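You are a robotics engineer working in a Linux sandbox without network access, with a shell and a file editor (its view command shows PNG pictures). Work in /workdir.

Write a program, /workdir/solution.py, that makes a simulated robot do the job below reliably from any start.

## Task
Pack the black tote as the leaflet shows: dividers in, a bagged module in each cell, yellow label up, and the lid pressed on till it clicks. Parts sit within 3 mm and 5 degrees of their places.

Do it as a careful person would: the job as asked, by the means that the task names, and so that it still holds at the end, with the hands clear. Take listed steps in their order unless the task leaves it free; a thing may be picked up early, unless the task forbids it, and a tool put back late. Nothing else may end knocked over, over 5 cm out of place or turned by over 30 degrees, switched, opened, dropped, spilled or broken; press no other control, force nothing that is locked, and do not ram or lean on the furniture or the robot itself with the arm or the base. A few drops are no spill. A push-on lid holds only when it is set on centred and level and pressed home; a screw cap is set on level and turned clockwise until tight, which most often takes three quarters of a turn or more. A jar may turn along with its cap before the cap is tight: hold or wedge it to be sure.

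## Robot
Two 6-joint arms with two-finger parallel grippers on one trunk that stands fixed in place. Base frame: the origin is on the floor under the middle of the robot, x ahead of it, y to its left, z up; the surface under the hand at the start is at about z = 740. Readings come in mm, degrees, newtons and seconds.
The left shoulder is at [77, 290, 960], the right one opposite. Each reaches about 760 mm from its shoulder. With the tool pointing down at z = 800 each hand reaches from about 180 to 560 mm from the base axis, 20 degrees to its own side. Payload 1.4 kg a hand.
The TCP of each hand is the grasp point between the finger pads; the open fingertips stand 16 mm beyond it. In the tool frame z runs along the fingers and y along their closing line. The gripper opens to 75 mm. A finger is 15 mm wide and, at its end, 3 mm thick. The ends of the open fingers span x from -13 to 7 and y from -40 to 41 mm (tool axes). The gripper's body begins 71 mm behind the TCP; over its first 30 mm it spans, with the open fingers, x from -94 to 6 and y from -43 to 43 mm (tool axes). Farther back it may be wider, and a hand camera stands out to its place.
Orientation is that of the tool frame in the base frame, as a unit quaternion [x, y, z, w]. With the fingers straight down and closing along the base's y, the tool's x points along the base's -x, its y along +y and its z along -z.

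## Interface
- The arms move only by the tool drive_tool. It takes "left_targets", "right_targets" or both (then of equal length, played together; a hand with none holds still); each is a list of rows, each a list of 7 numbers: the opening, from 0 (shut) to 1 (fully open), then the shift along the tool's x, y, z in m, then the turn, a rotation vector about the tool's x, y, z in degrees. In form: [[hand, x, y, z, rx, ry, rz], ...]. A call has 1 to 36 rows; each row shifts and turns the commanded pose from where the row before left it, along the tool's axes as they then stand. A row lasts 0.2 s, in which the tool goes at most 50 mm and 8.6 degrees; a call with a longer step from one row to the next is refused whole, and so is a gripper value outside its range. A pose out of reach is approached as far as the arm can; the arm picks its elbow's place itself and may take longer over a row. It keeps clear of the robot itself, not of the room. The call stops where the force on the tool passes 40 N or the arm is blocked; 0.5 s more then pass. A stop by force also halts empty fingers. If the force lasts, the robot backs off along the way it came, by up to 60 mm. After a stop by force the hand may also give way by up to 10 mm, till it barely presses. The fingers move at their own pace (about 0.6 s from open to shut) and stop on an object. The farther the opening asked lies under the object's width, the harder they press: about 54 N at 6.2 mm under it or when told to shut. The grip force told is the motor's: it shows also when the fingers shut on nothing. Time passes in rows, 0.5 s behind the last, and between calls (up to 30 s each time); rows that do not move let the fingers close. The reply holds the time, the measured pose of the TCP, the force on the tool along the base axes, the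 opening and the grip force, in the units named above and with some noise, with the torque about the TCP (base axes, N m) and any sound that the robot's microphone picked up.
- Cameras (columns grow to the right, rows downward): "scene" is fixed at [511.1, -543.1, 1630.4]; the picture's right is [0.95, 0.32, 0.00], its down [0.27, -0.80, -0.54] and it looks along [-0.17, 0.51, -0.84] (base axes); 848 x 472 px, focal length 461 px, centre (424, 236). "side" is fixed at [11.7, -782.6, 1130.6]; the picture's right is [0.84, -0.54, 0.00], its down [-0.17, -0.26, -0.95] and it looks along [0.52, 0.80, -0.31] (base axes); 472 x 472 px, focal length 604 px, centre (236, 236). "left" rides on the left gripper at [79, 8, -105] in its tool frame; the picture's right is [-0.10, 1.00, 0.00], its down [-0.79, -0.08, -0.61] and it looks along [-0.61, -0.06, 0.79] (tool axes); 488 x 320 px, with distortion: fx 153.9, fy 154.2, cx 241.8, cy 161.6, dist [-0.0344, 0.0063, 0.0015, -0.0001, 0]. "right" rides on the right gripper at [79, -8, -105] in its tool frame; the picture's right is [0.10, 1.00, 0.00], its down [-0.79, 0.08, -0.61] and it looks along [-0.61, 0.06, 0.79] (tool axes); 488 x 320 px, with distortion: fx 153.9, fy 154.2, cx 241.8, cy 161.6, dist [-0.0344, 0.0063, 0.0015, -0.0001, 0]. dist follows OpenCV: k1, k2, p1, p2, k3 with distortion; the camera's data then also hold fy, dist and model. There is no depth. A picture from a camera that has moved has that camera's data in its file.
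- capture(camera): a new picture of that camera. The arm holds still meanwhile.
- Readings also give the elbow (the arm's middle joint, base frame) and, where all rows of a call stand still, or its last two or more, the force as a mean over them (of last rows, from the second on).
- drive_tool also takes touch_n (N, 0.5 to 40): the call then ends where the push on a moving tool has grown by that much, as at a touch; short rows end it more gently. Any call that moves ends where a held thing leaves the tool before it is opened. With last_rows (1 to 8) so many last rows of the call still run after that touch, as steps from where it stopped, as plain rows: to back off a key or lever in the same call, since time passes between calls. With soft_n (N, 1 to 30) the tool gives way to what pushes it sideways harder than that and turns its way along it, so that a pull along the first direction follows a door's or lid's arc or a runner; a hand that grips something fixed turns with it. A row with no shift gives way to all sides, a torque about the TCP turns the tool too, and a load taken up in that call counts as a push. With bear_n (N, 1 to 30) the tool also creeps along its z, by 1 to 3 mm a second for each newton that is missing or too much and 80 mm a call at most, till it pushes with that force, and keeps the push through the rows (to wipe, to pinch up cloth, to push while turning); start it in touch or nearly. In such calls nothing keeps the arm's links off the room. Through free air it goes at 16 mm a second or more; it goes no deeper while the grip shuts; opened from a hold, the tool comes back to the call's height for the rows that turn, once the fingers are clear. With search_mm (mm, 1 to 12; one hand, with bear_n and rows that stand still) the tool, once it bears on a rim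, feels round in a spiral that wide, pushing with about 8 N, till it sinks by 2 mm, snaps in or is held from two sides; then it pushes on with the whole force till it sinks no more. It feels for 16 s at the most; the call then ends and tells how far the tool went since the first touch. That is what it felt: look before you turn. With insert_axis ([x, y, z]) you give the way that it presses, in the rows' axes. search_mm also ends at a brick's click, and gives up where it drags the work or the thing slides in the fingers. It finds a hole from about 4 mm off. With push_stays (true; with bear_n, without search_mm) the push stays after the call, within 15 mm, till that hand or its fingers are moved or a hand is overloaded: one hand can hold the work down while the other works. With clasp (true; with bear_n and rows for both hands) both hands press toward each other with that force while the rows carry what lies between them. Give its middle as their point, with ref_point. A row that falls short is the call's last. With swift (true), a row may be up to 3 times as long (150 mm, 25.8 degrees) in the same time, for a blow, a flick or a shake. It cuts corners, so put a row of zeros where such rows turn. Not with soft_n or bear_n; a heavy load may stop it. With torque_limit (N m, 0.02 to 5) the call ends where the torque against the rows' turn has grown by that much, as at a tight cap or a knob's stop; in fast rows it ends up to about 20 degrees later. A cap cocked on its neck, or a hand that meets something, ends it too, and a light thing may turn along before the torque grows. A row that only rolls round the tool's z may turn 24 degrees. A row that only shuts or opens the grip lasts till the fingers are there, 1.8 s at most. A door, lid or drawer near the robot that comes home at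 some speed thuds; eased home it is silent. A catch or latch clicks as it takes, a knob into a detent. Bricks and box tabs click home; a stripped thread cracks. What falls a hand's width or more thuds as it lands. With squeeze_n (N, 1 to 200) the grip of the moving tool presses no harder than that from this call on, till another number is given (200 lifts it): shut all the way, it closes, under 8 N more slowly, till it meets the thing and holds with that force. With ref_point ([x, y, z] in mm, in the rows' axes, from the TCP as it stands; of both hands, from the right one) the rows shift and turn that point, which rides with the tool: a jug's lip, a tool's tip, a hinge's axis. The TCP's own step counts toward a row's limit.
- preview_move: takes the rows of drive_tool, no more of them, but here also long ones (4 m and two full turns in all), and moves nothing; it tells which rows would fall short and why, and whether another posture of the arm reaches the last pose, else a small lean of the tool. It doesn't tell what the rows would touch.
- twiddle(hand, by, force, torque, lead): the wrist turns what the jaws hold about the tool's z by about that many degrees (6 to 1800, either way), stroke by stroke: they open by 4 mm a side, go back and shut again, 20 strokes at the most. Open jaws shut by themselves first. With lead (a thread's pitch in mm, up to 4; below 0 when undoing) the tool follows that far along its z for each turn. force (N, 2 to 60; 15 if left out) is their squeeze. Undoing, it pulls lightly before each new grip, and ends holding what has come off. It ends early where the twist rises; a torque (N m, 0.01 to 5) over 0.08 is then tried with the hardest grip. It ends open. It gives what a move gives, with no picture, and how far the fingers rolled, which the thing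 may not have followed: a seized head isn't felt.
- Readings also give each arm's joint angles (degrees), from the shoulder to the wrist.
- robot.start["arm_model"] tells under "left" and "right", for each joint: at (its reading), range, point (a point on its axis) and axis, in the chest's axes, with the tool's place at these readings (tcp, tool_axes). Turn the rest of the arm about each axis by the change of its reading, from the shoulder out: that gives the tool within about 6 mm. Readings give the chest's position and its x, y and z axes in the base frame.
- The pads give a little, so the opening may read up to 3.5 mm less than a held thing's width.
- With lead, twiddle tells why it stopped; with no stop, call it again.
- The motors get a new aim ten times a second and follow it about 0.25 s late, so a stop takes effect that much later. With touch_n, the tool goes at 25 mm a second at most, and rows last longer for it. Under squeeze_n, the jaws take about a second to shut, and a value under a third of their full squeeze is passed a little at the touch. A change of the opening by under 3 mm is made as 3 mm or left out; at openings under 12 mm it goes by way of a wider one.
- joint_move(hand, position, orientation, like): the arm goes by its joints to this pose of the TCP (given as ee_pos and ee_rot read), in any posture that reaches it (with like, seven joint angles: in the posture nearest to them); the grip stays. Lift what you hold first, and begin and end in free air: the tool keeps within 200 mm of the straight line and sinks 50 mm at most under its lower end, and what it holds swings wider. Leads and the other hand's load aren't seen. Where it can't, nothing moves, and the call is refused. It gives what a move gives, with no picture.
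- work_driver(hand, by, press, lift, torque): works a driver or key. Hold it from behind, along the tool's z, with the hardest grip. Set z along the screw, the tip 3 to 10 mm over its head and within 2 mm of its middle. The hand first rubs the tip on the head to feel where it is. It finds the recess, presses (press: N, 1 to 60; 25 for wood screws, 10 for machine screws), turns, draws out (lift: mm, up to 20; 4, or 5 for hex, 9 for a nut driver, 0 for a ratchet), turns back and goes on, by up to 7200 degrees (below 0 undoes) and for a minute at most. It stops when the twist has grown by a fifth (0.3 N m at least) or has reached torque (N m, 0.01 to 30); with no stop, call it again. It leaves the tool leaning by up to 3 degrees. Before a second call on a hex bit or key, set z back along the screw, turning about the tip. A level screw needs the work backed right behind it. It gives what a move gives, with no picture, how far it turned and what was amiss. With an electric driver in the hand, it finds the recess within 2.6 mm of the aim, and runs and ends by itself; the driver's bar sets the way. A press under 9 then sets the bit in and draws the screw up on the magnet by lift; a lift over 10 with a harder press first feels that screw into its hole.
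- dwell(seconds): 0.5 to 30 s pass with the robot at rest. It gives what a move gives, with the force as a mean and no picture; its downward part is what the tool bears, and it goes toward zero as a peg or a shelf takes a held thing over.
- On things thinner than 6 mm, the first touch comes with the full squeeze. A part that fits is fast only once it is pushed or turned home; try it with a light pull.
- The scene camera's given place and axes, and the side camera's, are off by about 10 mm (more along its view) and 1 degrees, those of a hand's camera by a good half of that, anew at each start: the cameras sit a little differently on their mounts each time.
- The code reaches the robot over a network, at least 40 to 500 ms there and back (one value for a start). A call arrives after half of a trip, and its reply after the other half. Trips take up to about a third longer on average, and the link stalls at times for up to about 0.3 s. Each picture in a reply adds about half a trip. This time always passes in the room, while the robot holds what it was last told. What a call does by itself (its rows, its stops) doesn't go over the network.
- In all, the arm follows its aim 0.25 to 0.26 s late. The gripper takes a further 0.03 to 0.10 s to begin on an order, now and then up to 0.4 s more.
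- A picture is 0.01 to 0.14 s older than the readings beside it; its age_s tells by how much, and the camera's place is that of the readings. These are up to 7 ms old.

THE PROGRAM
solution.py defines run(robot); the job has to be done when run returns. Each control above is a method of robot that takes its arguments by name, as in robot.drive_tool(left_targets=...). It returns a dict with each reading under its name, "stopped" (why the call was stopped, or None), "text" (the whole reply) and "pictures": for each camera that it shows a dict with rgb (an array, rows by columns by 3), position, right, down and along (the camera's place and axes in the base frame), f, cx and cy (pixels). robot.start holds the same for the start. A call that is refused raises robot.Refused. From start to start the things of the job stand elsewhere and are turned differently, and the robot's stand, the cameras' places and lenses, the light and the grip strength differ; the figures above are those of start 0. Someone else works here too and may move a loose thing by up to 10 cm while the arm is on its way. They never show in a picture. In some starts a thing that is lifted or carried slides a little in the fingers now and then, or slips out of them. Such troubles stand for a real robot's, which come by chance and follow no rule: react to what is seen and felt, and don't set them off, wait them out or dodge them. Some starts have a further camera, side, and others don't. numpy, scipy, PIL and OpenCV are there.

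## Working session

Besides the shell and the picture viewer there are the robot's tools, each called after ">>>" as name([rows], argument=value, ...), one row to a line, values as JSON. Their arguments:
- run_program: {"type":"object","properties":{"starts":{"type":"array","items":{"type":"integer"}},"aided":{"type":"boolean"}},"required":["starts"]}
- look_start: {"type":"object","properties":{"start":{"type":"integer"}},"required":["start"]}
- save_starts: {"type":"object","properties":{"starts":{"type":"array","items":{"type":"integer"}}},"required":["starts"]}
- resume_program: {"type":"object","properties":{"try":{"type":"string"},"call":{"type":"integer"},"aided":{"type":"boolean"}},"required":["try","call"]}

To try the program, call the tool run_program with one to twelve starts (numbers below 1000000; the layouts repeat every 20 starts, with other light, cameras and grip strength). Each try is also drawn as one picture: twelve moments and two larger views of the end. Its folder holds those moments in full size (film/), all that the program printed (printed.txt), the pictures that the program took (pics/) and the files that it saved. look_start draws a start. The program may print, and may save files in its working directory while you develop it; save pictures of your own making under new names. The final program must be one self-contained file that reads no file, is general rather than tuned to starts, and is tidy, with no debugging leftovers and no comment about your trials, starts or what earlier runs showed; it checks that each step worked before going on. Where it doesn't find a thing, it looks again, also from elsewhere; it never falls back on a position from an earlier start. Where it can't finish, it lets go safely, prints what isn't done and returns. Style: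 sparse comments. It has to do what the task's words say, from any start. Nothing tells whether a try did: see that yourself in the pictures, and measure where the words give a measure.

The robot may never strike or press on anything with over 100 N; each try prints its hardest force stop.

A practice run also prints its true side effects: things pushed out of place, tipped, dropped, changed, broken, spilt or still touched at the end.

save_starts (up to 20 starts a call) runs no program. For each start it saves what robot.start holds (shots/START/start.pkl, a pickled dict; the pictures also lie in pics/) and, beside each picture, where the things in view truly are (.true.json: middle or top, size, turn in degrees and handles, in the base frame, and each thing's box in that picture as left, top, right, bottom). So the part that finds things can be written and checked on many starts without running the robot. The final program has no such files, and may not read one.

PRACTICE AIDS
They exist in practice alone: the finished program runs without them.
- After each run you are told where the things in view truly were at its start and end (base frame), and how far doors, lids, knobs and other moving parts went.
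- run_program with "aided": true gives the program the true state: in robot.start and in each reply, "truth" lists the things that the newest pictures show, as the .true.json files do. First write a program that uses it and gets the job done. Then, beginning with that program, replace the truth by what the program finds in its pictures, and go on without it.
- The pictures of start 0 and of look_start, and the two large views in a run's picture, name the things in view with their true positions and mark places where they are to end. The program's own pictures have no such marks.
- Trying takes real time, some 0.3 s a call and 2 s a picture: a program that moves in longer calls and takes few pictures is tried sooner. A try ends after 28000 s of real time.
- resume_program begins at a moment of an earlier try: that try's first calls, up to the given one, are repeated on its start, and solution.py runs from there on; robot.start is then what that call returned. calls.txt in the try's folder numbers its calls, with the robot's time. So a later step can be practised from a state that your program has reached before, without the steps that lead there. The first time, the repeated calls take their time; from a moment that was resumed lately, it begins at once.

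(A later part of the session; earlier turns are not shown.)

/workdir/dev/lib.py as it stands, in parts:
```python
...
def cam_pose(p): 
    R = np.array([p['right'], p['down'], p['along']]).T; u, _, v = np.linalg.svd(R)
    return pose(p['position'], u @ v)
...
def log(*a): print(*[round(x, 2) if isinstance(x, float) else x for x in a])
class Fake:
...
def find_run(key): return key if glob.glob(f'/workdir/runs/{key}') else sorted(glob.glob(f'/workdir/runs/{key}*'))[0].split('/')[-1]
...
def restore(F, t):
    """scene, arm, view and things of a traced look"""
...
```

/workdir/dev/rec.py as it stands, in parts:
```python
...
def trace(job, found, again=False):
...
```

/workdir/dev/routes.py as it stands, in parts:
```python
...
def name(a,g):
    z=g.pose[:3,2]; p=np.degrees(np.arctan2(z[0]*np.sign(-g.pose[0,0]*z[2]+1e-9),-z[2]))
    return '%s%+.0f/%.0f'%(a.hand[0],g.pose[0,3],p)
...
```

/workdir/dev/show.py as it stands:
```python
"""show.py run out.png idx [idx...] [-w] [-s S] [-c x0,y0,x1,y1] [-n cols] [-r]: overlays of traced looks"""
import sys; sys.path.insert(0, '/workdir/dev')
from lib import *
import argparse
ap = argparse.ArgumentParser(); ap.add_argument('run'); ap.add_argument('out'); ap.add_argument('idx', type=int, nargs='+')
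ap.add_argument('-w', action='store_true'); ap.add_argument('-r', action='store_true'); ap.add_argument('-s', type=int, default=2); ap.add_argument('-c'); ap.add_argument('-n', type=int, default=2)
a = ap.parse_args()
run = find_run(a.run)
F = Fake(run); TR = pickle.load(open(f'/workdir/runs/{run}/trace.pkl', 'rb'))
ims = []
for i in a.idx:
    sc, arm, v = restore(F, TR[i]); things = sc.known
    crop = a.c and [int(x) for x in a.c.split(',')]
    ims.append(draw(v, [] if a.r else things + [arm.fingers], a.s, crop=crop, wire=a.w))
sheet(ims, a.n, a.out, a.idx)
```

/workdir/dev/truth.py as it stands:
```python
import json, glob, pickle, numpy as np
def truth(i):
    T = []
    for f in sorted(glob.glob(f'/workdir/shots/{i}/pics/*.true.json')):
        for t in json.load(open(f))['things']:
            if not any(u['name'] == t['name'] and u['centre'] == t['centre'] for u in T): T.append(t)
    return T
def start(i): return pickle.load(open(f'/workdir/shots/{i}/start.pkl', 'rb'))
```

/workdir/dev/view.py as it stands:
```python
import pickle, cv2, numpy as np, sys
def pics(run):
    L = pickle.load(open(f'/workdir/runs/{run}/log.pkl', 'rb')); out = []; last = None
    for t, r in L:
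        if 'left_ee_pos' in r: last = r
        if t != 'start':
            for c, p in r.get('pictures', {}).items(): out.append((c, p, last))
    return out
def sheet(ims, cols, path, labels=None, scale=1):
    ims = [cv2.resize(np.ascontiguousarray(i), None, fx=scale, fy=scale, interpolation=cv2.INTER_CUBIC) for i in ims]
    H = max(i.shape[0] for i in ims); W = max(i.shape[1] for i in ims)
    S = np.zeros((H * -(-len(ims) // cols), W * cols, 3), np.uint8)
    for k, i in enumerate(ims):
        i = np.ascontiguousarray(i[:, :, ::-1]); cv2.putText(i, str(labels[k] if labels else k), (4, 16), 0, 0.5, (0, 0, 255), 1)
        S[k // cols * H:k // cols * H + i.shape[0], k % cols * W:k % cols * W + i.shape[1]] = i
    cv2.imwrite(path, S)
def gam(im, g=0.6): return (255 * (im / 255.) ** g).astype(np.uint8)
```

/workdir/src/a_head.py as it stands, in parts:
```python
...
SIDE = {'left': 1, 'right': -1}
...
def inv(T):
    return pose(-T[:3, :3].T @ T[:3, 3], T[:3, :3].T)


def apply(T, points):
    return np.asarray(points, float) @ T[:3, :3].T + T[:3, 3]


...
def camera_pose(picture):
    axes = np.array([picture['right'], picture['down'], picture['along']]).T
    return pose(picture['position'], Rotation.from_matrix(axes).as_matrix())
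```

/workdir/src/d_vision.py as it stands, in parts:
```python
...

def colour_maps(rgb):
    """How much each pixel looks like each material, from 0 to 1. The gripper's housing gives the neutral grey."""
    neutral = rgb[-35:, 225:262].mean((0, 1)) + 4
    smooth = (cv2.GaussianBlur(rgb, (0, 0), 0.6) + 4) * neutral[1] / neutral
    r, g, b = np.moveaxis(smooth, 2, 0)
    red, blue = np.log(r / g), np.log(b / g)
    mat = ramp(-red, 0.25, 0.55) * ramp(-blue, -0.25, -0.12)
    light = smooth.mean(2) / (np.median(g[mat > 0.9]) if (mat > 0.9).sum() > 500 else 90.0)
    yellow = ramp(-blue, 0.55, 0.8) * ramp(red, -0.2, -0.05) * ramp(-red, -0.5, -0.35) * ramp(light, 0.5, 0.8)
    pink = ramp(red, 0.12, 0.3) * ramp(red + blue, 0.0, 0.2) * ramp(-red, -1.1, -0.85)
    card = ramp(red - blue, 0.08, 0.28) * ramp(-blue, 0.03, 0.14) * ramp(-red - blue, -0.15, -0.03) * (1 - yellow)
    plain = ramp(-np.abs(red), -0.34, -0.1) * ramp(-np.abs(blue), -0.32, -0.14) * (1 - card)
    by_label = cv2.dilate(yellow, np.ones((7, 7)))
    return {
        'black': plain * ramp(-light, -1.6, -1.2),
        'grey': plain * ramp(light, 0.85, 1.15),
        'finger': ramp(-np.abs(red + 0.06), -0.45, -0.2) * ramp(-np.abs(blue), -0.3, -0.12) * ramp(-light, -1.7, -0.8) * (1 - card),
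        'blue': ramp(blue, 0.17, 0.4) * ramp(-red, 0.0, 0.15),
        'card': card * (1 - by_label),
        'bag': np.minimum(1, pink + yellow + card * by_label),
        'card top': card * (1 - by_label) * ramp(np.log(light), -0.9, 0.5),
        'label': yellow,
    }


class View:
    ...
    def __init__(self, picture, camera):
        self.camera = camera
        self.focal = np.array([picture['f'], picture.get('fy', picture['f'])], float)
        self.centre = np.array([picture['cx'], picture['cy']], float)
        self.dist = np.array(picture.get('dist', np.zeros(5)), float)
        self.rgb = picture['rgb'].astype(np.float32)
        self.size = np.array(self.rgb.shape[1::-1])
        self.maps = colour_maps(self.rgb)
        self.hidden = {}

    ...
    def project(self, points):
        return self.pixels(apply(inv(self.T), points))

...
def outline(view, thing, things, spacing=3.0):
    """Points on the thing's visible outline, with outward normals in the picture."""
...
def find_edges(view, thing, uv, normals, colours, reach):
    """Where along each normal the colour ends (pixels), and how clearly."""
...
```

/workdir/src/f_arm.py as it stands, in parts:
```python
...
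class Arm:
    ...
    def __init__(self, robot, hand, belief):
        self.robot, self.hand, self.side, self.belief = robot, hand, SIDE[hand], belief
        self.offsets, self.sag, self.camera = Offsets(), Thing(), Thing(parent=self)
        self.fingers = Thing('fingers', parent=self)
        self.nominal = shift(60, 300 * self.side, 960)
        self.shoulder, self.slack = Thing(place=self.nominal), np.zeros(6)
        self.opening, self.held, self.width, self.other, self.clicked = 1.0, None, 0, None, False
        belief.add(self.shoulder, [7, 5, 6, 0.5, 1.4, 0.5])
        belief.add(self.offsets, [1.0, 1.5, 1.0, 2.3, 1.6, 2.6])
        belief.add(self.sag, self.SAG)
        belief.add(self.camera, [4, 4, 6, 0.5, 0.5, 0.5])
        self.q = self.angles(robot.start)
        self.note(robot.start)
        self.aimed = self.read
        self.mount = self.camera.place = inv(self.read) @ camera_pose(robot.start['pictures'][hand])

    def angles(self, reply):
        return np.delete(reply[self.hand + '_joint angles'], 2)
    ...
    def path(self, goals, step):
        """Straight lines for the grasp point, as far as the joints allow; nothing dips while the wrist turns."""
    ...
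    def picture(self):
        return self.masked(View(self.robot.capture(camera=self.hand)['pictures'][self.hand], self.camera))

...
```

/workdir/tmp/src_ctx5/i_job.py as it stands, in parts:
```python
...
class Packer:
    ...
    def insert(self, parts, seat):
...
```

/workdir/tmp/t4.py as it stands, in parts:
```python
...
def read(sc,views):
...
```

```bash
cd /workdir && python3 dev/show.py 018_start17 tmp/a.png 30 31 32 -s 3 -n 1 && python3 dev/track.py 018_start17 28 33 divider 2>&1 | tail -20; cat dev/track.py dev/err.py dev/replay.py
```

```text
28 l 11 t43 [ 439  226 1025] gap 15.2 0.0 F [-2.4, 1.5, -2.2] el 67.9 | divi 488,210,772 y-82 t4
29 dwell
31 l 14 t52 [482 209 847] gap 24.2 0.0 F [-0.5, 0.2, 0.8] el 98.9 | divi 488,210,772 y-82 t4
32 r 12 t55 [ 454 -201  879] gap 15.5 0.1 F [-2.4, -0.4, 0.1] el 91.8 | divi 488,210,772 y-82 t4
33 dwell
"""track.py run from to names...: true centres of named things at each call (aided runs), with the moving arm's state"""
import sys; sys.path.insert(0,'/workdir/dev')
from lib import *
F=Fake(find_run(sys.argv[1])); lo,hi=int(sys.argv[2]),int(sys.argv[3])
for n in range(lo,min(hi+1,len(F.L))):
    k,r=F.L[n]
    if 'left_ee_pos' not in r: continue
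    h=[h for h in SIDE if h+'_targets' in k[1]]
    if not h: print(n,k[0]); continue
    h=h[0]; T=read_pose(r,h); out=[]
    for nm in sys.argv[4:]:
        c=[x for x in r.get('truth',[]) if nm in x['name'] and ('holder' in nm or 'holder' not in x['name'])]
        if c: x=min(c,key=lambda x:np.linalg.norm(x['centre']-T[:3,3])); out.append('%s %d,%d,%d y%d t%d'%(nm[:4],*x['centre'],x['yaw'],x.get('tilt',0)))
    print(n,h[0],len(k[1][h+'_targets']),'t%.0f'%r['t'],T[:3,3].round().astype(int),'gap',r[h+'_finger_gap'],r[h+'_finger_force'],'F',r[h+'_force'],'el',r[h+'_joint angles'][3],'|',' | '.join(out))
"""err.py run [from to]: estimate minus truth of the held part and the tote at each look (aided runs)"""
import sys; sys.path.insert(0,'/workdir/dev')
from lib import *
run = find_run(sys.argv[1])
F = Fake(run); TR = pickle.load(open(f'/workdir/runs/{run}/trace.pkl','rb'))
lo, hi = (int(sys.argv[2]), int(sys.argv[3])) if len(sys.argv) > 2 else (0, len(TR))
def name(k): return {1:('black tote',37),2:('lid',18.5),4:('short divider',26)}.get(k, ('long divider',26) if 4<k<8 else ('bagged module',29) if k>8 else None)
def err(k,T,tr):
    n,h = name(k); c = apply(T,[0,0,h]); cand=[x for x in tr if n in x['name'] and 'holder' not in x['name']]
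    if not cand: return None
    x=min(cand,key=lambda x:np.linalg.norm(x['centre']-c))
    return '%s d=%s yaw %.0f tilt est %.0f true %d'%(n[:6], (c-x['centre']).round(1), (yaw_of(T)-x['yaw']+90)%180-90, np.degrees(np.arccos(min(1,T[2,2]))), x.get('tilt',0))
for i in range(lo,min(hi+1,len(TR))):
    t=TR[i]; tr=F.L[t['call']][1].get('truth',[])
    out=[]
    for k,T,c,f in t['things']:
        if c: out.append('HELD %s %s'%(err(k,T,tr),f))
    for k,T,c,f in t['things']:
        if k==1 and out: out.append(str(err(k,T,tr))[6:30])
    if out: print(i,t['hand'][0],' | '.join(out))
"""Replays the looks of a run through the present src (estimation only)."""
import os; os.environ['OMP_NUM_THREADS'] = os.environ['OPENBLAS_NUM_THREADS'] = '1'
import sys; sys.path.insert(0, '/workdir/dev')
import lib
from lib import *
lib.log = lambda *a: None
NAMES = lambda k: {1: ('black tote', 37), 2: ('lid', 18.5), 4: ('short divider', 26)}.get(k, ('long divider', 26) if 4 < k < 8 else ('bagged module', 29) if k > 8 else None)
def terr(k, T, tr):
    n, h = NAMES(k); c = apply(T, [0, 0, h]); cand = [x for x in tr if n in x['name'] and 'holder' not in x['name']]
    if not cand: return np.full(3, np.nan)
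    x = min(cand, key=lambda x: np.linalg.norm(x['centre'] - c)); d = c - x['centre']
    return d if np.linalg.norm(d) < 16 else np.full(3, np.nan)
def replay(key, setup=None, upto=9999):
    run = find_run(key); F = Fake(run); TR = pickle.load(open(f'/workdir/runs/{run}/trace.pkl', 'rb'))
    by = {t['call']: (i, t) for i, t in enumerate(TR)}
    sc = Scene(F); views = []; seen = {}; fresh = None
    if setup: setup(sc)
    for n, (c, r) in enumerate(F.L):
        if n == 0: continue
        if 'left_ee_pos' in r:
            for a in sc.arms:
                if a.hand + '_targets' in c[1] or c[0] == 'dwell': a.note(r)
            continue
        if c[0] != 'capture' or c[1]['camera'] not in SIDE: continue
        arm = [a for a in sc.arms if a.hand == c[1]['camera']][0]; F.now = r
        if int(run[:3]) < 18: arm.read = camera_pose(r['pictures'][arm.hand]) @ inv(arm.mount)
        if n not in by:
            if not sc.known:
                seen.setdefault(arm.hand, []).append(arm.picture())
                if len(seen[arm.hand]) > 1: arm.find_fingers(seen[arm.hand])
            continue
        i, t = by[n]
        if i > upto: return
        if not views:
            arm.picture()
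            for k, T, hand, f in t['things']:
                th = sc.all[k]; a = [x for x in sc.arms if x.hand == hand]
                if a and th.parent is not a[0]:
                    old = Arm.__new__(Arm); old.__dict__.update(a[0].__dict__); old.offsets, old.sag, old.shoulder, old.camera = Offsets(), Thing(), Thing(), Thing(); set_arm(old, t['arms'][hand])
                    sc.lodge(th, a[0], inv(old.T) @ T, (2, 0.1, 2, 0.3, 2, 0.3)); a[0].held = th
                elif not a and isinstance(th.parent, Arm):
                    th.parent.held = None; tote = [x[1] for x in t['things'] if x[0] == 1][0]
                    p = inv(tote) @ T
                    seat = shift(0 if k < 8 else 43.5 * np.sign(p[0, 3]), 31 * round(p[1, 3] / 31) if k < 8 else 31 * np.floor(p[1, 3] / 31) + 15.5, 7 if k > 2 else 62) @ turn(z=90 * round(yaw_of(p) / 90))
                    sc.lodge(th, sc.tote, seat, th.play); fresh = th
                elif th not in sc.known:
                    if th.parent is None:
                        if th is sc.nest and T[1, 0] < 0: T = T @ turn(z=180)
                        sc.put(th, None, T, [5, 5, 0, 0, 0, 1.5])
                    else: sc.belief.add(th, 0.7 * th.leeway)
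        views.append(arm.picture())
        if n + 1 in by and F.L[n + 1][0][1]['camera'] != arm.hand: continue
        found = sc.read(views)
        if fresh: found = sc.landed(views, fresh); fresh = None
        if i + 1 < len(TR):
            for k, T, hand, f in TR[i + 1]['things']:
                if sc.all[k] in sc.colours and sc.all[k] not in sc.known: sc.search(views[0], sc.all[k])
        yield i, sc, views, found, r.get('truth', []) + F.L[n - len(views) + 1][1].get('truth', [])
        views = []
if __name__ == '__main__':
    for key in sys.argv[1:]:
        R = []
        for i, sc, views, found, tr in replay(key):
            for a in sc.arms:
                if a.held and found[sc.tote][1] > 50:
                    k = sc.all.index(a.held); e, et = terr(k, a.held.T, tr), terr(1, sc.tote.T, tr)
                    R.append([k, *(e - et)]); print(i, a.held.name[:6], 'rel', (e - et).round(1), 'tote', et.round(1), *found[a.held], *found[sc.tote])
        R = np.array(R)
        for nm, m in (('cards', (R[:, 0] > 3) & (R[:, 0] < 8)), ('modules', R[:, 0] > 8)): print(nm, np.nanmean(R[m, 1:], 0), np.nanstd(R[m, 1:], 0))
        for k, th in enumerate(sc.all):
            if k > 3 and th.parent is sc.tote: print(th.name, th.place[:3, 3], terr(k, th.T, tr) - terr(1, sc.tote.T, tr))
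```

View /workdir/tmp/a.png

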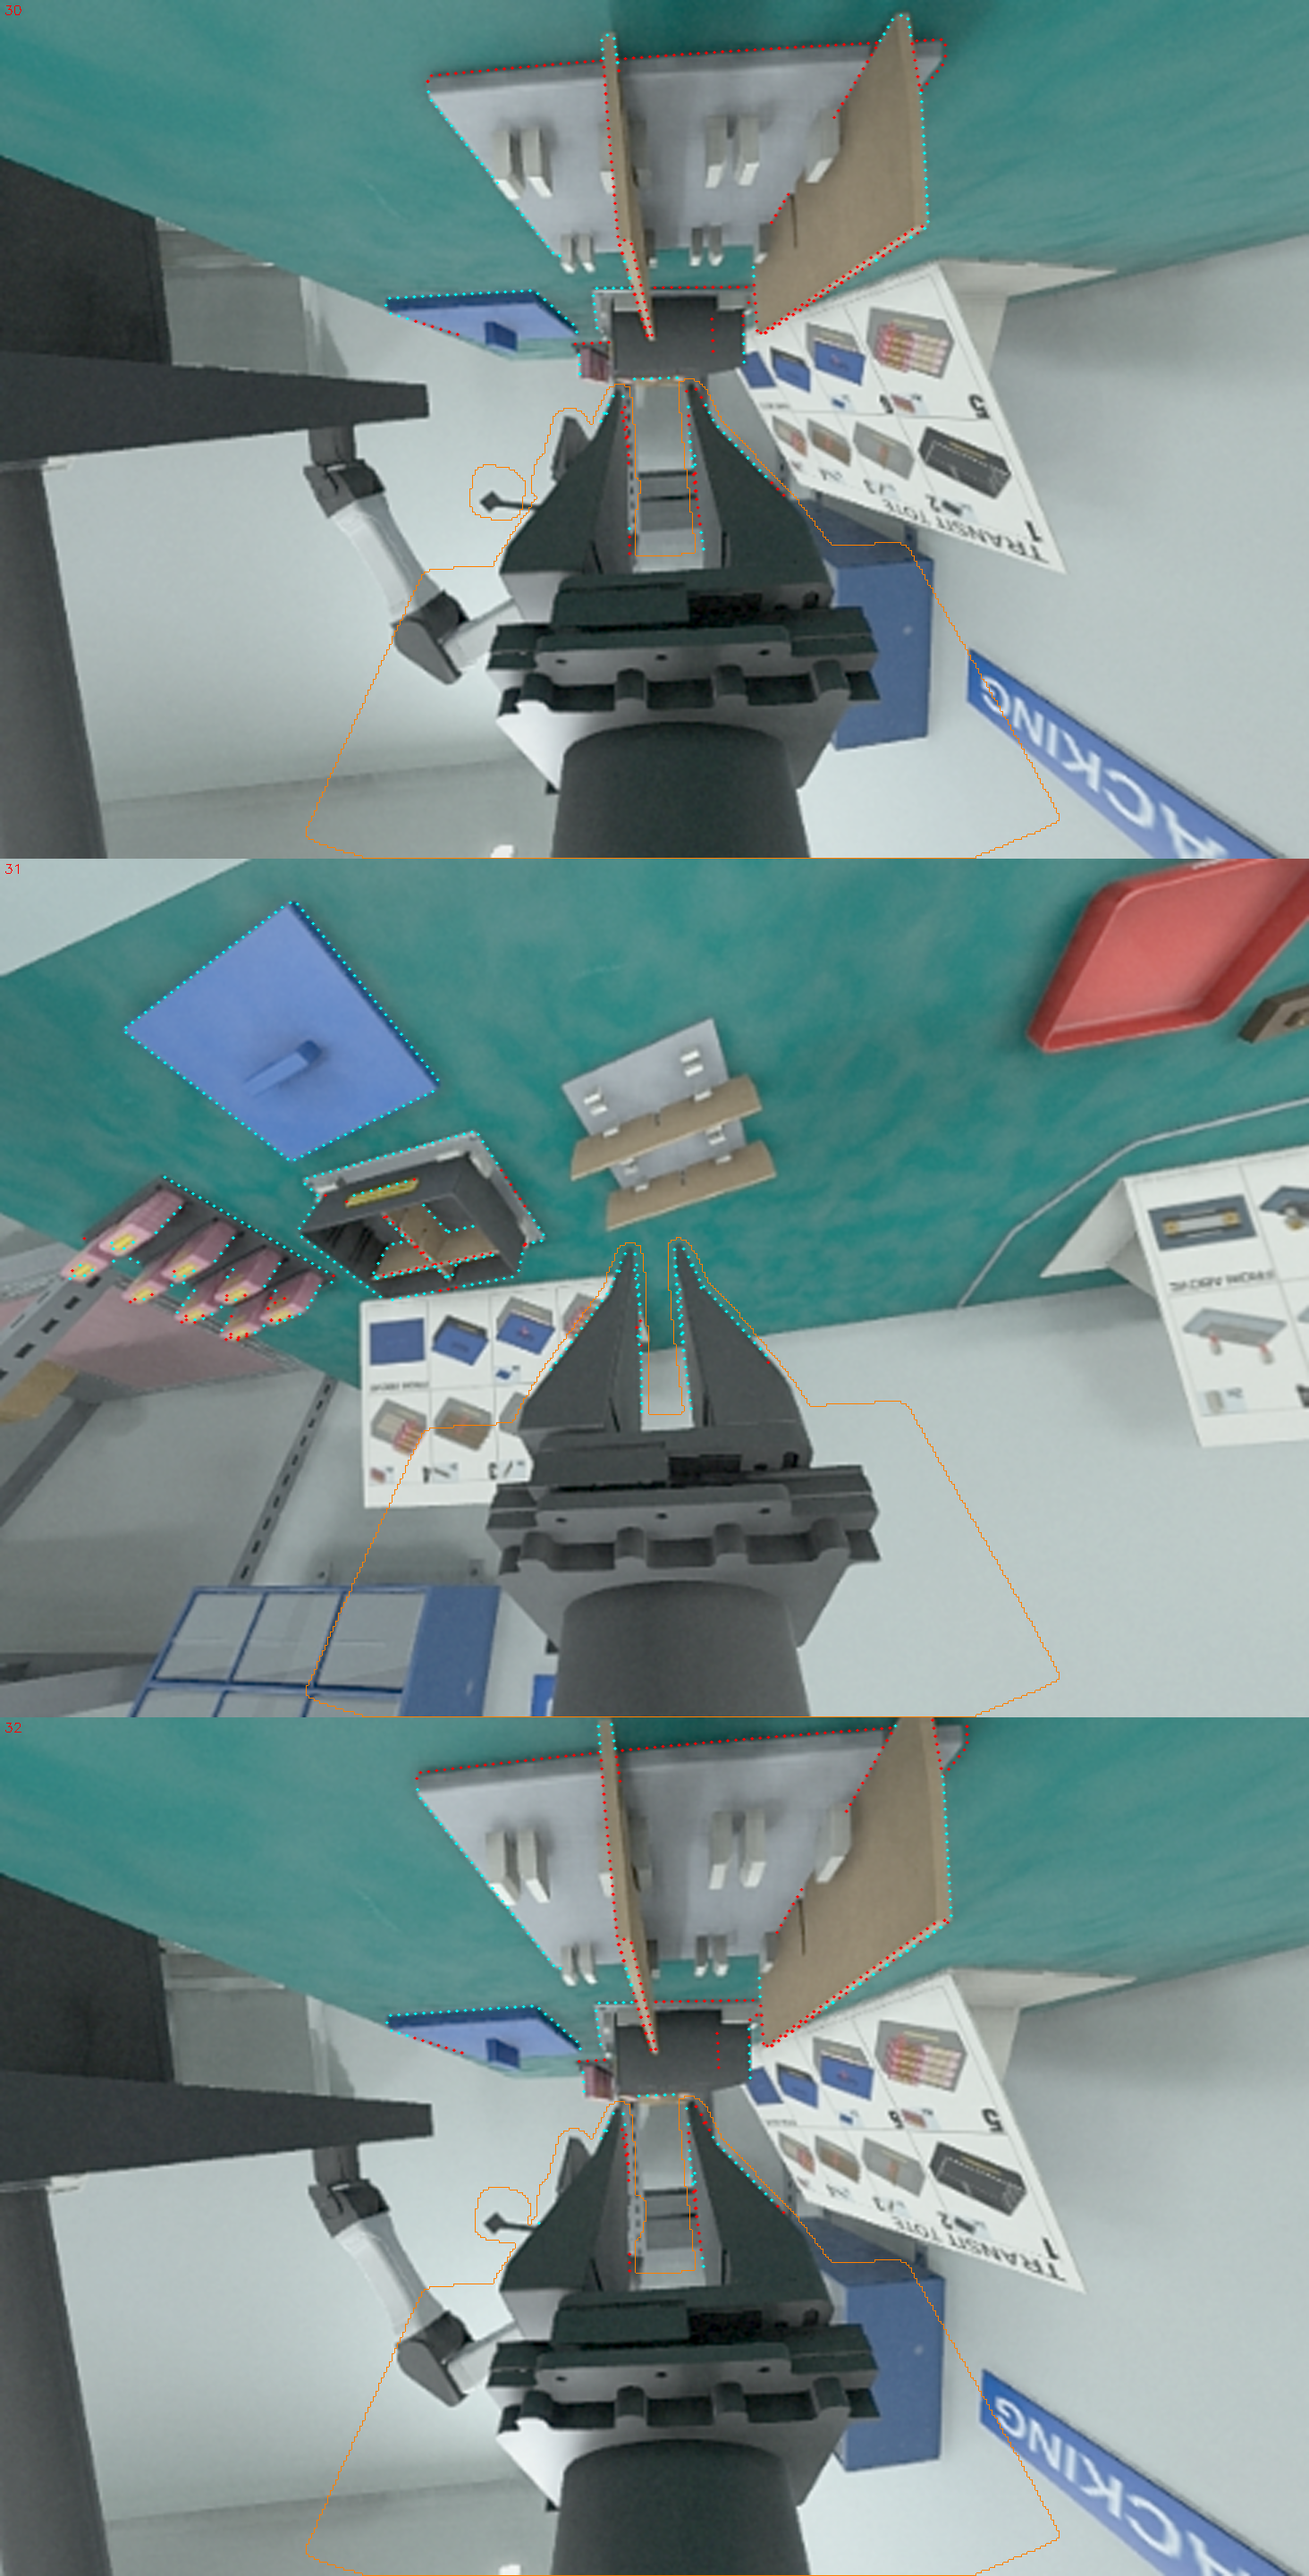

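```bash
cd /workdir && cat > tmp/neutral.py <<'E'
import sys; sys.path.insert(0,'/workdir/dev')
from lib import *
for key in sys.argv[1:]:
    F=Fake(find_run(key)); out={h:[] for h in SIDE}
    for n,(c,r) in enumerate(F.L):
        for h,p in r.get('pictures',{}).items():
            if h in SIDE:
                rgb=p['rgb'].astype(float); ne=rgb[-35:,225:262].mean((0,1))+4
                sm=rgb+4; red,blue=np.log(sm[...,0]/sm[...,1]),np.log(sm[...,2]/sm[...,1])
                mat=(red<-0.6)&(blue<0.15)
                out[h].append([n,np.log(ne[0]/ne[1]),np.log(ne[2]/ne[1]),ne[1],cam_pose(p)[2,2],np.median(red[mat]),np.median(blue[mat]),np.median(sm[...,1][mat])])
    for h in SIDE:
        a=np.array(out[h]); print(key,h,'first',a[:3,1:4].round(2).tolist(),'\n  min',a.min(0)[1:],'med',np.median(a,0)[1:],'max',a.max(0)[1:])
        if '-v' in sys.argv: print(a)
E
python3 tmp/neutral.py 018_start17 018_start26 018_start29 018_start28 016_start41 016_start62
```

```text
018_start17 left first [[-0.09, 0.01, 51.99], [-0.09, 0.01, 59.21], [-0.09, 0.01, 58.16]] 
  min [-0.32 -0.03 22.46 -0.92 -1.08 -0.05 73.  ] med [-0.14  0.   36.23 -0.18 -0.98 -0.04 93.  ] max [ -0.09   0.15  59.21   0.1   -0.89  -0.04 102.  ]
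018_start17 right first [[-0.07, 0.02, 68.34], [-0.06, 0.02, 76.7], [-0.06, 0.01, 81.06]] 
  min [-0.23  0.   33.11 -0.92 -1.   -0.04 85.  ] med [ -0.08   0.01  54.22  -0.59  -0.96  -0.03 112.  ] max [ -0.06   0.02  81.06   0.22  -0.65  -0.02 124.  ]
018_start26 left first [[-0.03, -0.01, 55.6], [-0.02, -0.01, 65.86], [-0.02, -0.01, 56.66]] 
  min [-0.18 -0.04 24.13 -0.96 -1.05 -0.06 72.  ] med [-0.04 -0.01 42.09 -0.59 -0.94 -0.06 88.  ] max [ -0.02   0.02  65.86   0.29  -0.75  -0.05 103.  ]
018_start26 right first [[-0.04, 0.03, 47.43], [-0.03, 0.03, 62.88], [-0.04, 0.03, 59.3]] 
  min [-0.15  0.   21.81 -0.96 -1.1  -0.19  8.  ] med [-0.06  0.02 34.75 -0.51 -0.94 -0.02 91.  ] max [ -0.03   0.04  62.88  -0.    -0.69  -0.01 107.  ]
018_start29 left first [[0.01, -0.02, 53.44], [0.02, -0.02, 67.73], [0.01, -0.01, 63.84]] 
  min [-0.07 -0.05 25.67 -0.95 -1.06 -0.07 60.  ] med [-0.   -0.02 37.94 -0.55 -0.87 -0.07 86.  ] max [ 0.02  0.01 67.73 -0.13 -0.8  -0.06 98.  ]
018_start29 right first [[0.03, -0.04, 37.0], [0.03, -0.03, 52.78], [0.03, -0.04, 45.97]] 
  min [-0.18 -0.07 15.63 -1.     nan   nan   nan] med [ 0.02 -0.04 30.05 -0.63   nan   nan   nan] max [ 0.03 -0.03 52.78  0.23   nan   nan   nan]
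018_start28 left first [[-0.03, 0.01, 35.69], [-0.03, 0.01, 53.85], [-0.03, 0.0, 45.96]] 
  min [-0.18 -0.04 17.28 -0.95 -1.1  -0.05 49.  ] med [-0.07 -0.   26.88 -0.55 -0.91 -0.04 73.  ] max [-0.03  0.09 53.85  0.03 -0.79 -0.04 82.  ]
018_start28 right first [[-0.05, -0.01, 38.86], [-0.04, -0.0, 54.47], [-0.03, 0.0, 56.52]] 
  min [-0.14 -0.04 18.84 -1.     nan   nan   nan] med [-0.06 -0.01 31.77 -0.57   nan   nan   nan] max [-0.03  0.   58.65  0.02   nan   nan   nan]
016_start41 left first [[-0.02, -0.01, 58.86], [-0.02, -0.0, 71.76], [-0.02, -0.0, 65.11]] 
  min [-0.07 -0.02 25.62 -0.92 -1.08 -0.06 84.  ] med [-0.05 -0.01 39.53 -0.41 -0.9  -0.06 98.  ] max [ -0.02   0.    71.76  -0.37  -0.87  -0.05 116.  ]
016_start41 right first [[-0.01, -0.0, 61.5], [-0.01, -0.0, 70.63], [-0.0, -0.0, 72.14]] 
  min [-0.04 -0.01 29.42 -0.93 -1.13 -0.06 80.  ] med [ -0.01  -0.01  48.45  -0.65  -0.93  -0.06 107.  ] max [ -0.     0.02  72.14  -0.48  -0.83  -0.05 128.  ]
016_start62 left first [[-0.09, 0.07, 52.84], [-0.09, 0.07, 68.48], [-0.09, 0.08, 62.97]] 
  min [-0.16  0.04 32.77 -0.92 -1.12  0.01 76.  ] med [ -0.11   0.06  42.63  -0.64  -0.99   0.02 104.  ] max [ -0.08   0.09  68.48  -0.26  -0.89   0.03 124.  ]
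016_start62 right first [[-0.1, 0.05, 50.29], [-0.1, 0.05, 62.17], [-0.09, 0.04, 69.22]] 
  min [-0.16  0.03 25.49 -0.92 -1.19 -0.01 79.  ] med [ -0.12   0.04  37.52  -0.59  -0.97   0.   107.  ] max [ -0.09   0.05  69.22  -0.28  -0.85   0.   123.  ]
numpy/_core/fromnumeric.py:3860: RuntimeWarning: Mean of empty slice.
  return _methods._mean(a, axis=axis, dtype=dtype,
numpy/_core/_methods.py:144: RuntimeWarning: invalid value encountered in scalar divide
  ret = ret.dtype.type(ret / rcount)
```

```bash
cd /workdir && python3 - <<'E'
import re
p='src/d_vision.py'; s=open(p).read()
s=s.replace('''def colour_maps(rgb):
    """How much each pixel looks like each material, from 0 to 1. The gripper's housing gives the neutral grey."""
    neutral = rgb[-35:, 225:262].mean((0, 1)) + 4
    smooth = (cv2.GaussianBlur(rgb, (0, 0), 0.6) + 4) * neutral[1] / neutral
''','''def white_balance(picture):
    """Gains that make the gripper's housing grey, from a picture in which it faces away from the green mat."""
    neutral = picture['rgb'][-35:, 225:262].mean((0, 1)) + 4
    return np.float32(neutral[1] / neutral)


def colour_maps(rgb, gains):
    """How much each pixel looks like each material, from 0 to 1."""
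    smooth = (cv2.GaussianBlur(rgb, (0, 0), 0.6) + 4) * gains
''')
s=s.replace("self.maps = colour_maps(self.rgb)","self.maps = colour_maps(self.rgb, camera.parent.gains)")
open(p,'w').write(s)
p='src/f_arm.py'; s=open(p).read()
s=s.replace("""        self.mount = self.camera.place = inv(self.read) @ camera_pose(robot.start['pictures'][hand])
""","""        self.mount = self.camera.place = inv(self.read) @ camera_pose(robot.start['pictures'][hand])
        self.gains = white_balance(robot.start['pictures'][hand])
""")
open(p,'w').write(s)
E
cat > dev/wb.py <<'E'
"""wb.py runs: found shares at the traced poses, per-picture against fixed white balance"""
import sys; sys.path.insert(0,'/workdir/dev')
from lib import *
tot=collections.defaultdict(lambda: np.zeros(4))
for key in sys.argv[1:]:
    run=find_run(key); F=Fake(run); TR=pickle.load(open(f'/workdir/runs/{run}/trace.pkl','rb'))
    for i,t in list(enumerate(TR))[::(1 if len(TR)<50 else 4)]:
        sc,arm,v=restore(F,t); things=sc.known+[arm.fingers]; g=arm.gains
        alt=[colour_maps(v.rgb,white_balance(F.now['pictures'][arm.hand])),v.maps,colour_maps(v.rgb,g*np.float32([1.04,1,1]))]
        for th in things:
            P,N,C=outline(v,th,things)
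            if not len(P): continue
            U=v.project(apply(th.T,P)); ok=[]
            for m in alt:
                v.maps=m; o,w=find_edges(v,th,U,N,C,3); ok.append((w>0.3)&(abs(o)<1.3))
            for c in set(C): tot[th.name[-7:],c]+=[(C==c).sum(),*[(k&(C==c)).sum() for k in ok]]
    print(key,' '.join('%s/%s %d %s|'%(*k,x[0],(100*x[1:]/x[0]).round().astype(int)) for k,x in sorted(tot.items()))); tot.clear()
E
time python3 dev/wb.py 018_start17 018_start26 018_start28 018_start29
```

```text
018_start17  holder/black 571 [95 93 95]|  holder/grey 974 [57 56 57]| divider/card 3100 [82 94 94]| divider/card top 3165 [45 60 60]| fingers/finger 2551 [81 81 81]| lid/blue 1684 [96 98 98]| module/bag 639 [79 79 80]| module/label 858 [68 69 69]| nest/grey 1192 [86 86 87]| tote/black 1804 [86 89 90]| tote/label 801 [86 86 86]|
018_start26  holder/black 269 [94 92 94]|  holder/grey 244 [70 68 69]| divider/card 4993 [75 76 76]| divider/card top 8141 [74 79 79]| fingers/finger 3959 [75 75 75]| lid/blue 4358 [95 96 96]| module/bag 3910 [79 81 79]| module/label 3525 [78 78 78]| nest/grey 1102 [83 83 83]| tote/black 4460 [90 89 90]| tote/label 150 [99 99 99]|
018_start28  holder/black 415 [95 94 95]|  holder/grey 486 [79 79 79]| divider/card 4651 [76 77 76]| divider/card top 7551 [79 82 82]| fingers/finger 3739 [73 73 73]| lid/blue 4325 [98 98 98]| module/bag 3401 [81 82 80]| module/label 3088 [73 73 73]| nest/grey 1299 [79 78 78]| tote/black 3998 [89 89 89]| tote/label 182 [100 100 100]|
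018_start29  holder/black 232 [91 91 91]|  holder/grey 784 [72 72 73]| divider/card 5368 [76 77 77]| divider/card top 9004 [74 78 78]| fingers/finger 3921 [73 73 74]| lid/blue 4853 [92 92 92]| module/bag 4511 [81 84 81]| module/label 4508 [78 77 78]| nest/grey 1793 [77 77 77]| tote/black 5072 [88 90 90]| tote/label 190 [100 100 100]|
real	0m51.372s
user	0m50.100s
sys	0m0.424s
```

View /workdir/runs/018_start28/film.png

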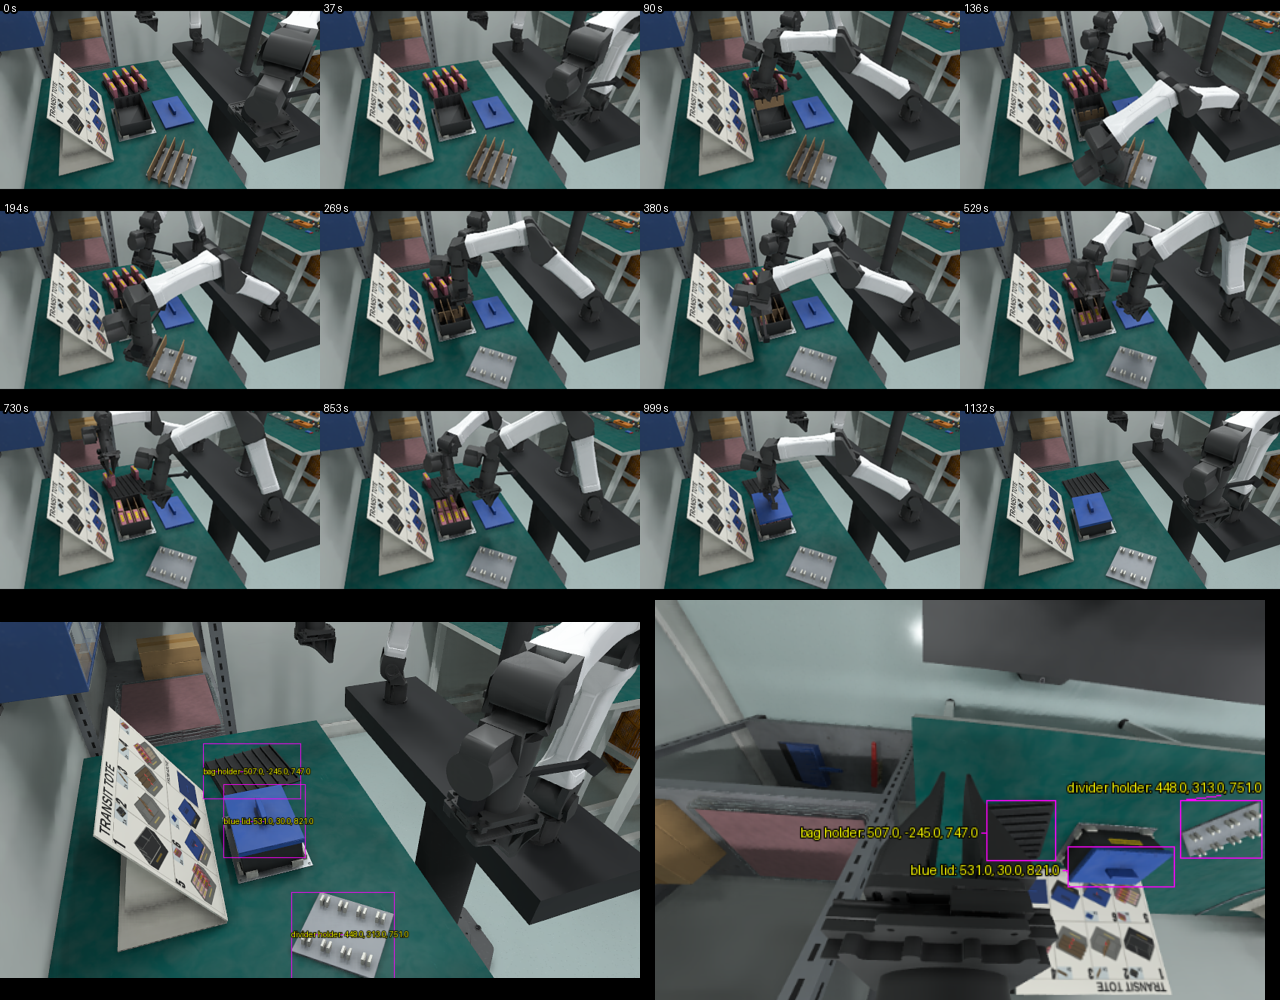

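```bash
cd /workdir && python3 dev/err.py 018_start28 84 98; grep -n -E "^p(8[3-9]|9[0-9]) " runs/018_start28/log.txt | cut -c1-170; ls runs/018_start28 runs/018_start28/film; ls tmp | head -80
```

```text
86 r HELD bagged d=[-10.    2.5   0.3] yaw 1 tilt est 0 true 0 (88, 121) |  d=[-10.2   2.9  -0. ] y
87 l HELD bagged d=[-10.    2.5   0.3] yaw 1 tilt est 0 true 0 (88, 121) |  d=[-10.2   2.9  -0. ] y
88 r HELD bagged d=[-10.3   2.9   0.1] yaw 1 tilt est 1 true 1 (92, 125) |  d=[-10.3   3.   -0. ] y
89 l HELD bagged d=[-10.3   2.9   0.1] yaw 1 tilt est 1 true 1 (92, 125) |  d=[-10.3   3.   -0. ] y
90 r HELD bagged d=[-10.3   3.2   0.8] yaw -0 tilt est 0 true 1 (95, 125) |  d=[-10.3   3.   -0. ] y
91 l HELD bagged d=[-10.3   3.2   0.8] yaw -0 tilt est 0 true 1 (95, 125) |  d=[-10.3   3.   -0. ] y
92 r HELD bagged d=[-9.5  3.2  0.4] yaw 0 tilt est 0 true 0 (54, 84) |  d=[-10.3   3.   -0. ] y
93 l HELD bagged d=[-9.5  3.2  0.4] yaw 0 tilt est 0 true 0 (54, 84) |  d=[-10.3   3.   -0. ] y
94 r HELD bagged d=[-9.8  2.1  3.1] yaw 0 tilt est 4 true 0 (48, 68) |  d=[-10.3   3.   -0. ] y
95 l HELD bagged d=[-9.8  2.1  3.1] yaw 0 tilt est 4 true 0 (48, 68) |  d=[-10.3   3.   -0. ] y
96 r HELD bagged d=[-9.9  1.2  2.7] yaw 0 tilt est 0 true 5 (40, 61) |  d=[-9.5  3.1 -0. ] yaw 
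97 l HELD bagged d=[-9.9  1.2  2.7] yaw 0 tilt est 0 true 5 (40, 61) |  d=[-9.5  3.1 -0. ] yaw 
244:p83 PLACED module (56,86) [-4.6 0.6 0.0 0.1 -0.0 -0.2]
245:p83 SNAP 386 546.30
246:p83 plan module 1.21 (right,[0.0 0.0 57.9],[54.1 -0.0 171.7])
247:p84 at part (86,94) [462.8 -196.6 745.0]
248:p85 at part (77,88) [462.8 -196.5 745.0]
249:p85 gripped 20.20 34.10 [-1.4 -0.8 0.0] [-0.5 -1.0 -1.4 0.2 0.1 -0.2]
250:p87 held (88,121) (148,168) off [3.2 2.4 84.3 0.1 -0.3 -0.1]
251:p87   low [2.7 0.4 74.0 -0.5 -0.4 -0.0] [2.4 1.9 1.0] -0.38
252:p87   low [1.6 -0.0 64.5 -0.2 -0.3 -0.2] [0.2 0.9 0.1] -4.03
253:p87   cen [-1.6 0.0 0.0 0.2 0.3 0.2]
254:p87   cen [-1.2 0.6 0.0 0.2 0.3 0.1]
255:p89 held (92,125) (170,183) off [2.9 -0.1 64.1 -0.4 -0.3 -0.3]
256:p89   cen [-2.9 0.1 0.0 0.4 0.3 0.3]
257:p89   cen [-2.9 0.1 0.0 0.4 0.3 0.3]
258:p89   cen [-1.4 -0.4 0.3 0.2 0.1 0.2]
259:p91 held (95,125) (168,183) off [0.5 -0.0 63.8 -0.2 -0.1 -0.2]
260:p91   cen [-0.5 0.0 0.2 0.2 0.1 0.2]
261:p91   low [-0.2 0.3 59.9 0.0 0.1 -0.1] [3.8 2.1 -0.8] -2.86
262:p91   low [-0.5 -0.5 52.1 -0.0 0.1 -0.1] [2.9 1.8 0.0] -4.41
263:p91   low [-0.8 0.2 49.3 0.1 0.2 -0.0] [1.8 1.5 0.0] -1.21
264:p91   low [-0.9 0.9 45.9 0.3 0.3 -0.1] [4.3 2.6 0.5] 0.96
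265:p91   low [-0.1 -0.7 38.2 0.1 0.3 -0.0] [2.0 0.6 -0.5] -0.49
266:p93 held (54,84) (160,201) off [-0.6 -1.1 38.4 0.1 0.2 -0.0]
267:p93   low [-1.1 0.4 35.8 0.4 0.3 0.1] [-3.8 -2.8 -1.0] 2.86
268:p93   low [-1.3 0.3 31.0 0.4 0.3 0.1] [3.8 3.3 0.2] 3.48
269:p93   cen [1.3 -0.4 0.0 -0.4 -0.3 -0.1]
270:p93   cen [0.4 0.3 -0.0 -0.1 -0.0 -0.1]
271:p93 slid [3.4 0.0 2.4 -0.0 -4.3 0.0] (42,75) (48,68)
272:p95 held (48,68) (166,198) off [2.8 -0.3 31.2 0.1 -4.3 0.2]
273:p95   cen [-2.8 0.3 0.2 -0.1 4.3 -0.2]
274:p95   cen [-2.8 0.3 0.2 -0.1 4.3 -0.2]
275:p95   cen [1.8 1.1 1.5 -0.1 0.5 -0.6]
276:p95   cen [0.8 0.7 1.7 0.1 0.2 -0.2]
277:p95   cen [-0.5 1.1 0.6 0.2 0.2 0.1]
278:p95   cen [-0.5 0.9 0.2 0.3 -0.0 -0.0]
279:p95   cen [-0.1 1.0 0.0 0.3 -0.1 -0.0]
280:p97 held (40,61) (180,196) off [0.4 -0.5 28.7 -0.3 0.2 -0.1]
281:p97   cen [-0.4 0.5 0.0 0.3 -0.2 0.1]
282:p97 release True 777.00 [0.4 -0.5 28.7 -0.3 0.2 -0.1] [-1.3 -0.1 0.1] 2.05
283:p97 opened 25.20 [0.4 3.0 30.4 0.3 0.3 -0.2]
284:p99 PLACED module (22,65) [-6.8 1.9 -0.0 -0.1 0.0 0.3]
285:p99 SNAP 446 629.70
286:p99 plan module 4.31 (right,[0.0 0.0 55.3],[0.0 40.0 0.0])
runs/018_start28:
calls.txt
film
film.png
log.pkl
log.txt
pics
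printed.txt
snaps.pkl
solution.py
trace.pkl

runs/018_start28/film:
00_0s.png
01_37s.png
02_90s.png
03_136s.png
04_194s.png
05_269s.png
06_380s.png
07_529s.png
08_730s.png
09_853s.png
10_999s.png
11_1132s.png
a.png
b.png
b14.png
b4.png
b5.png
c.png
cam_010_start7.pkl
cam_011_start0.pkl
cam_011_start11.pkl
cam_011_start16.pkl
cam_011_start3.pkl
d.py
f.py
fing.pkl
g0.txt
g1.txt
i_job_old.py
neutral.py
r1.txt
r2.txt
s.py
s1.txt
s2.txt
scene0.png
scene12.png
scene16.png
scene4.png
scene8.png
sides.png
src_ctx4
src_ctx5
t.py
t1.py
t10.py
t11.py
t12.py
t13.py
t2.py
t3.py
t4.py
t5.py
t6.py
t7.py
t8.py
t9.py
v004.pkl
v005.pkl
w.py
z.png
```

```bash
cd /workdir && python3 dev/show.py 018_start28 tmp/a.png 92 93 94 95 -s 4 -n 2 -c 140,20,350,200
```

```text
(no output)
```

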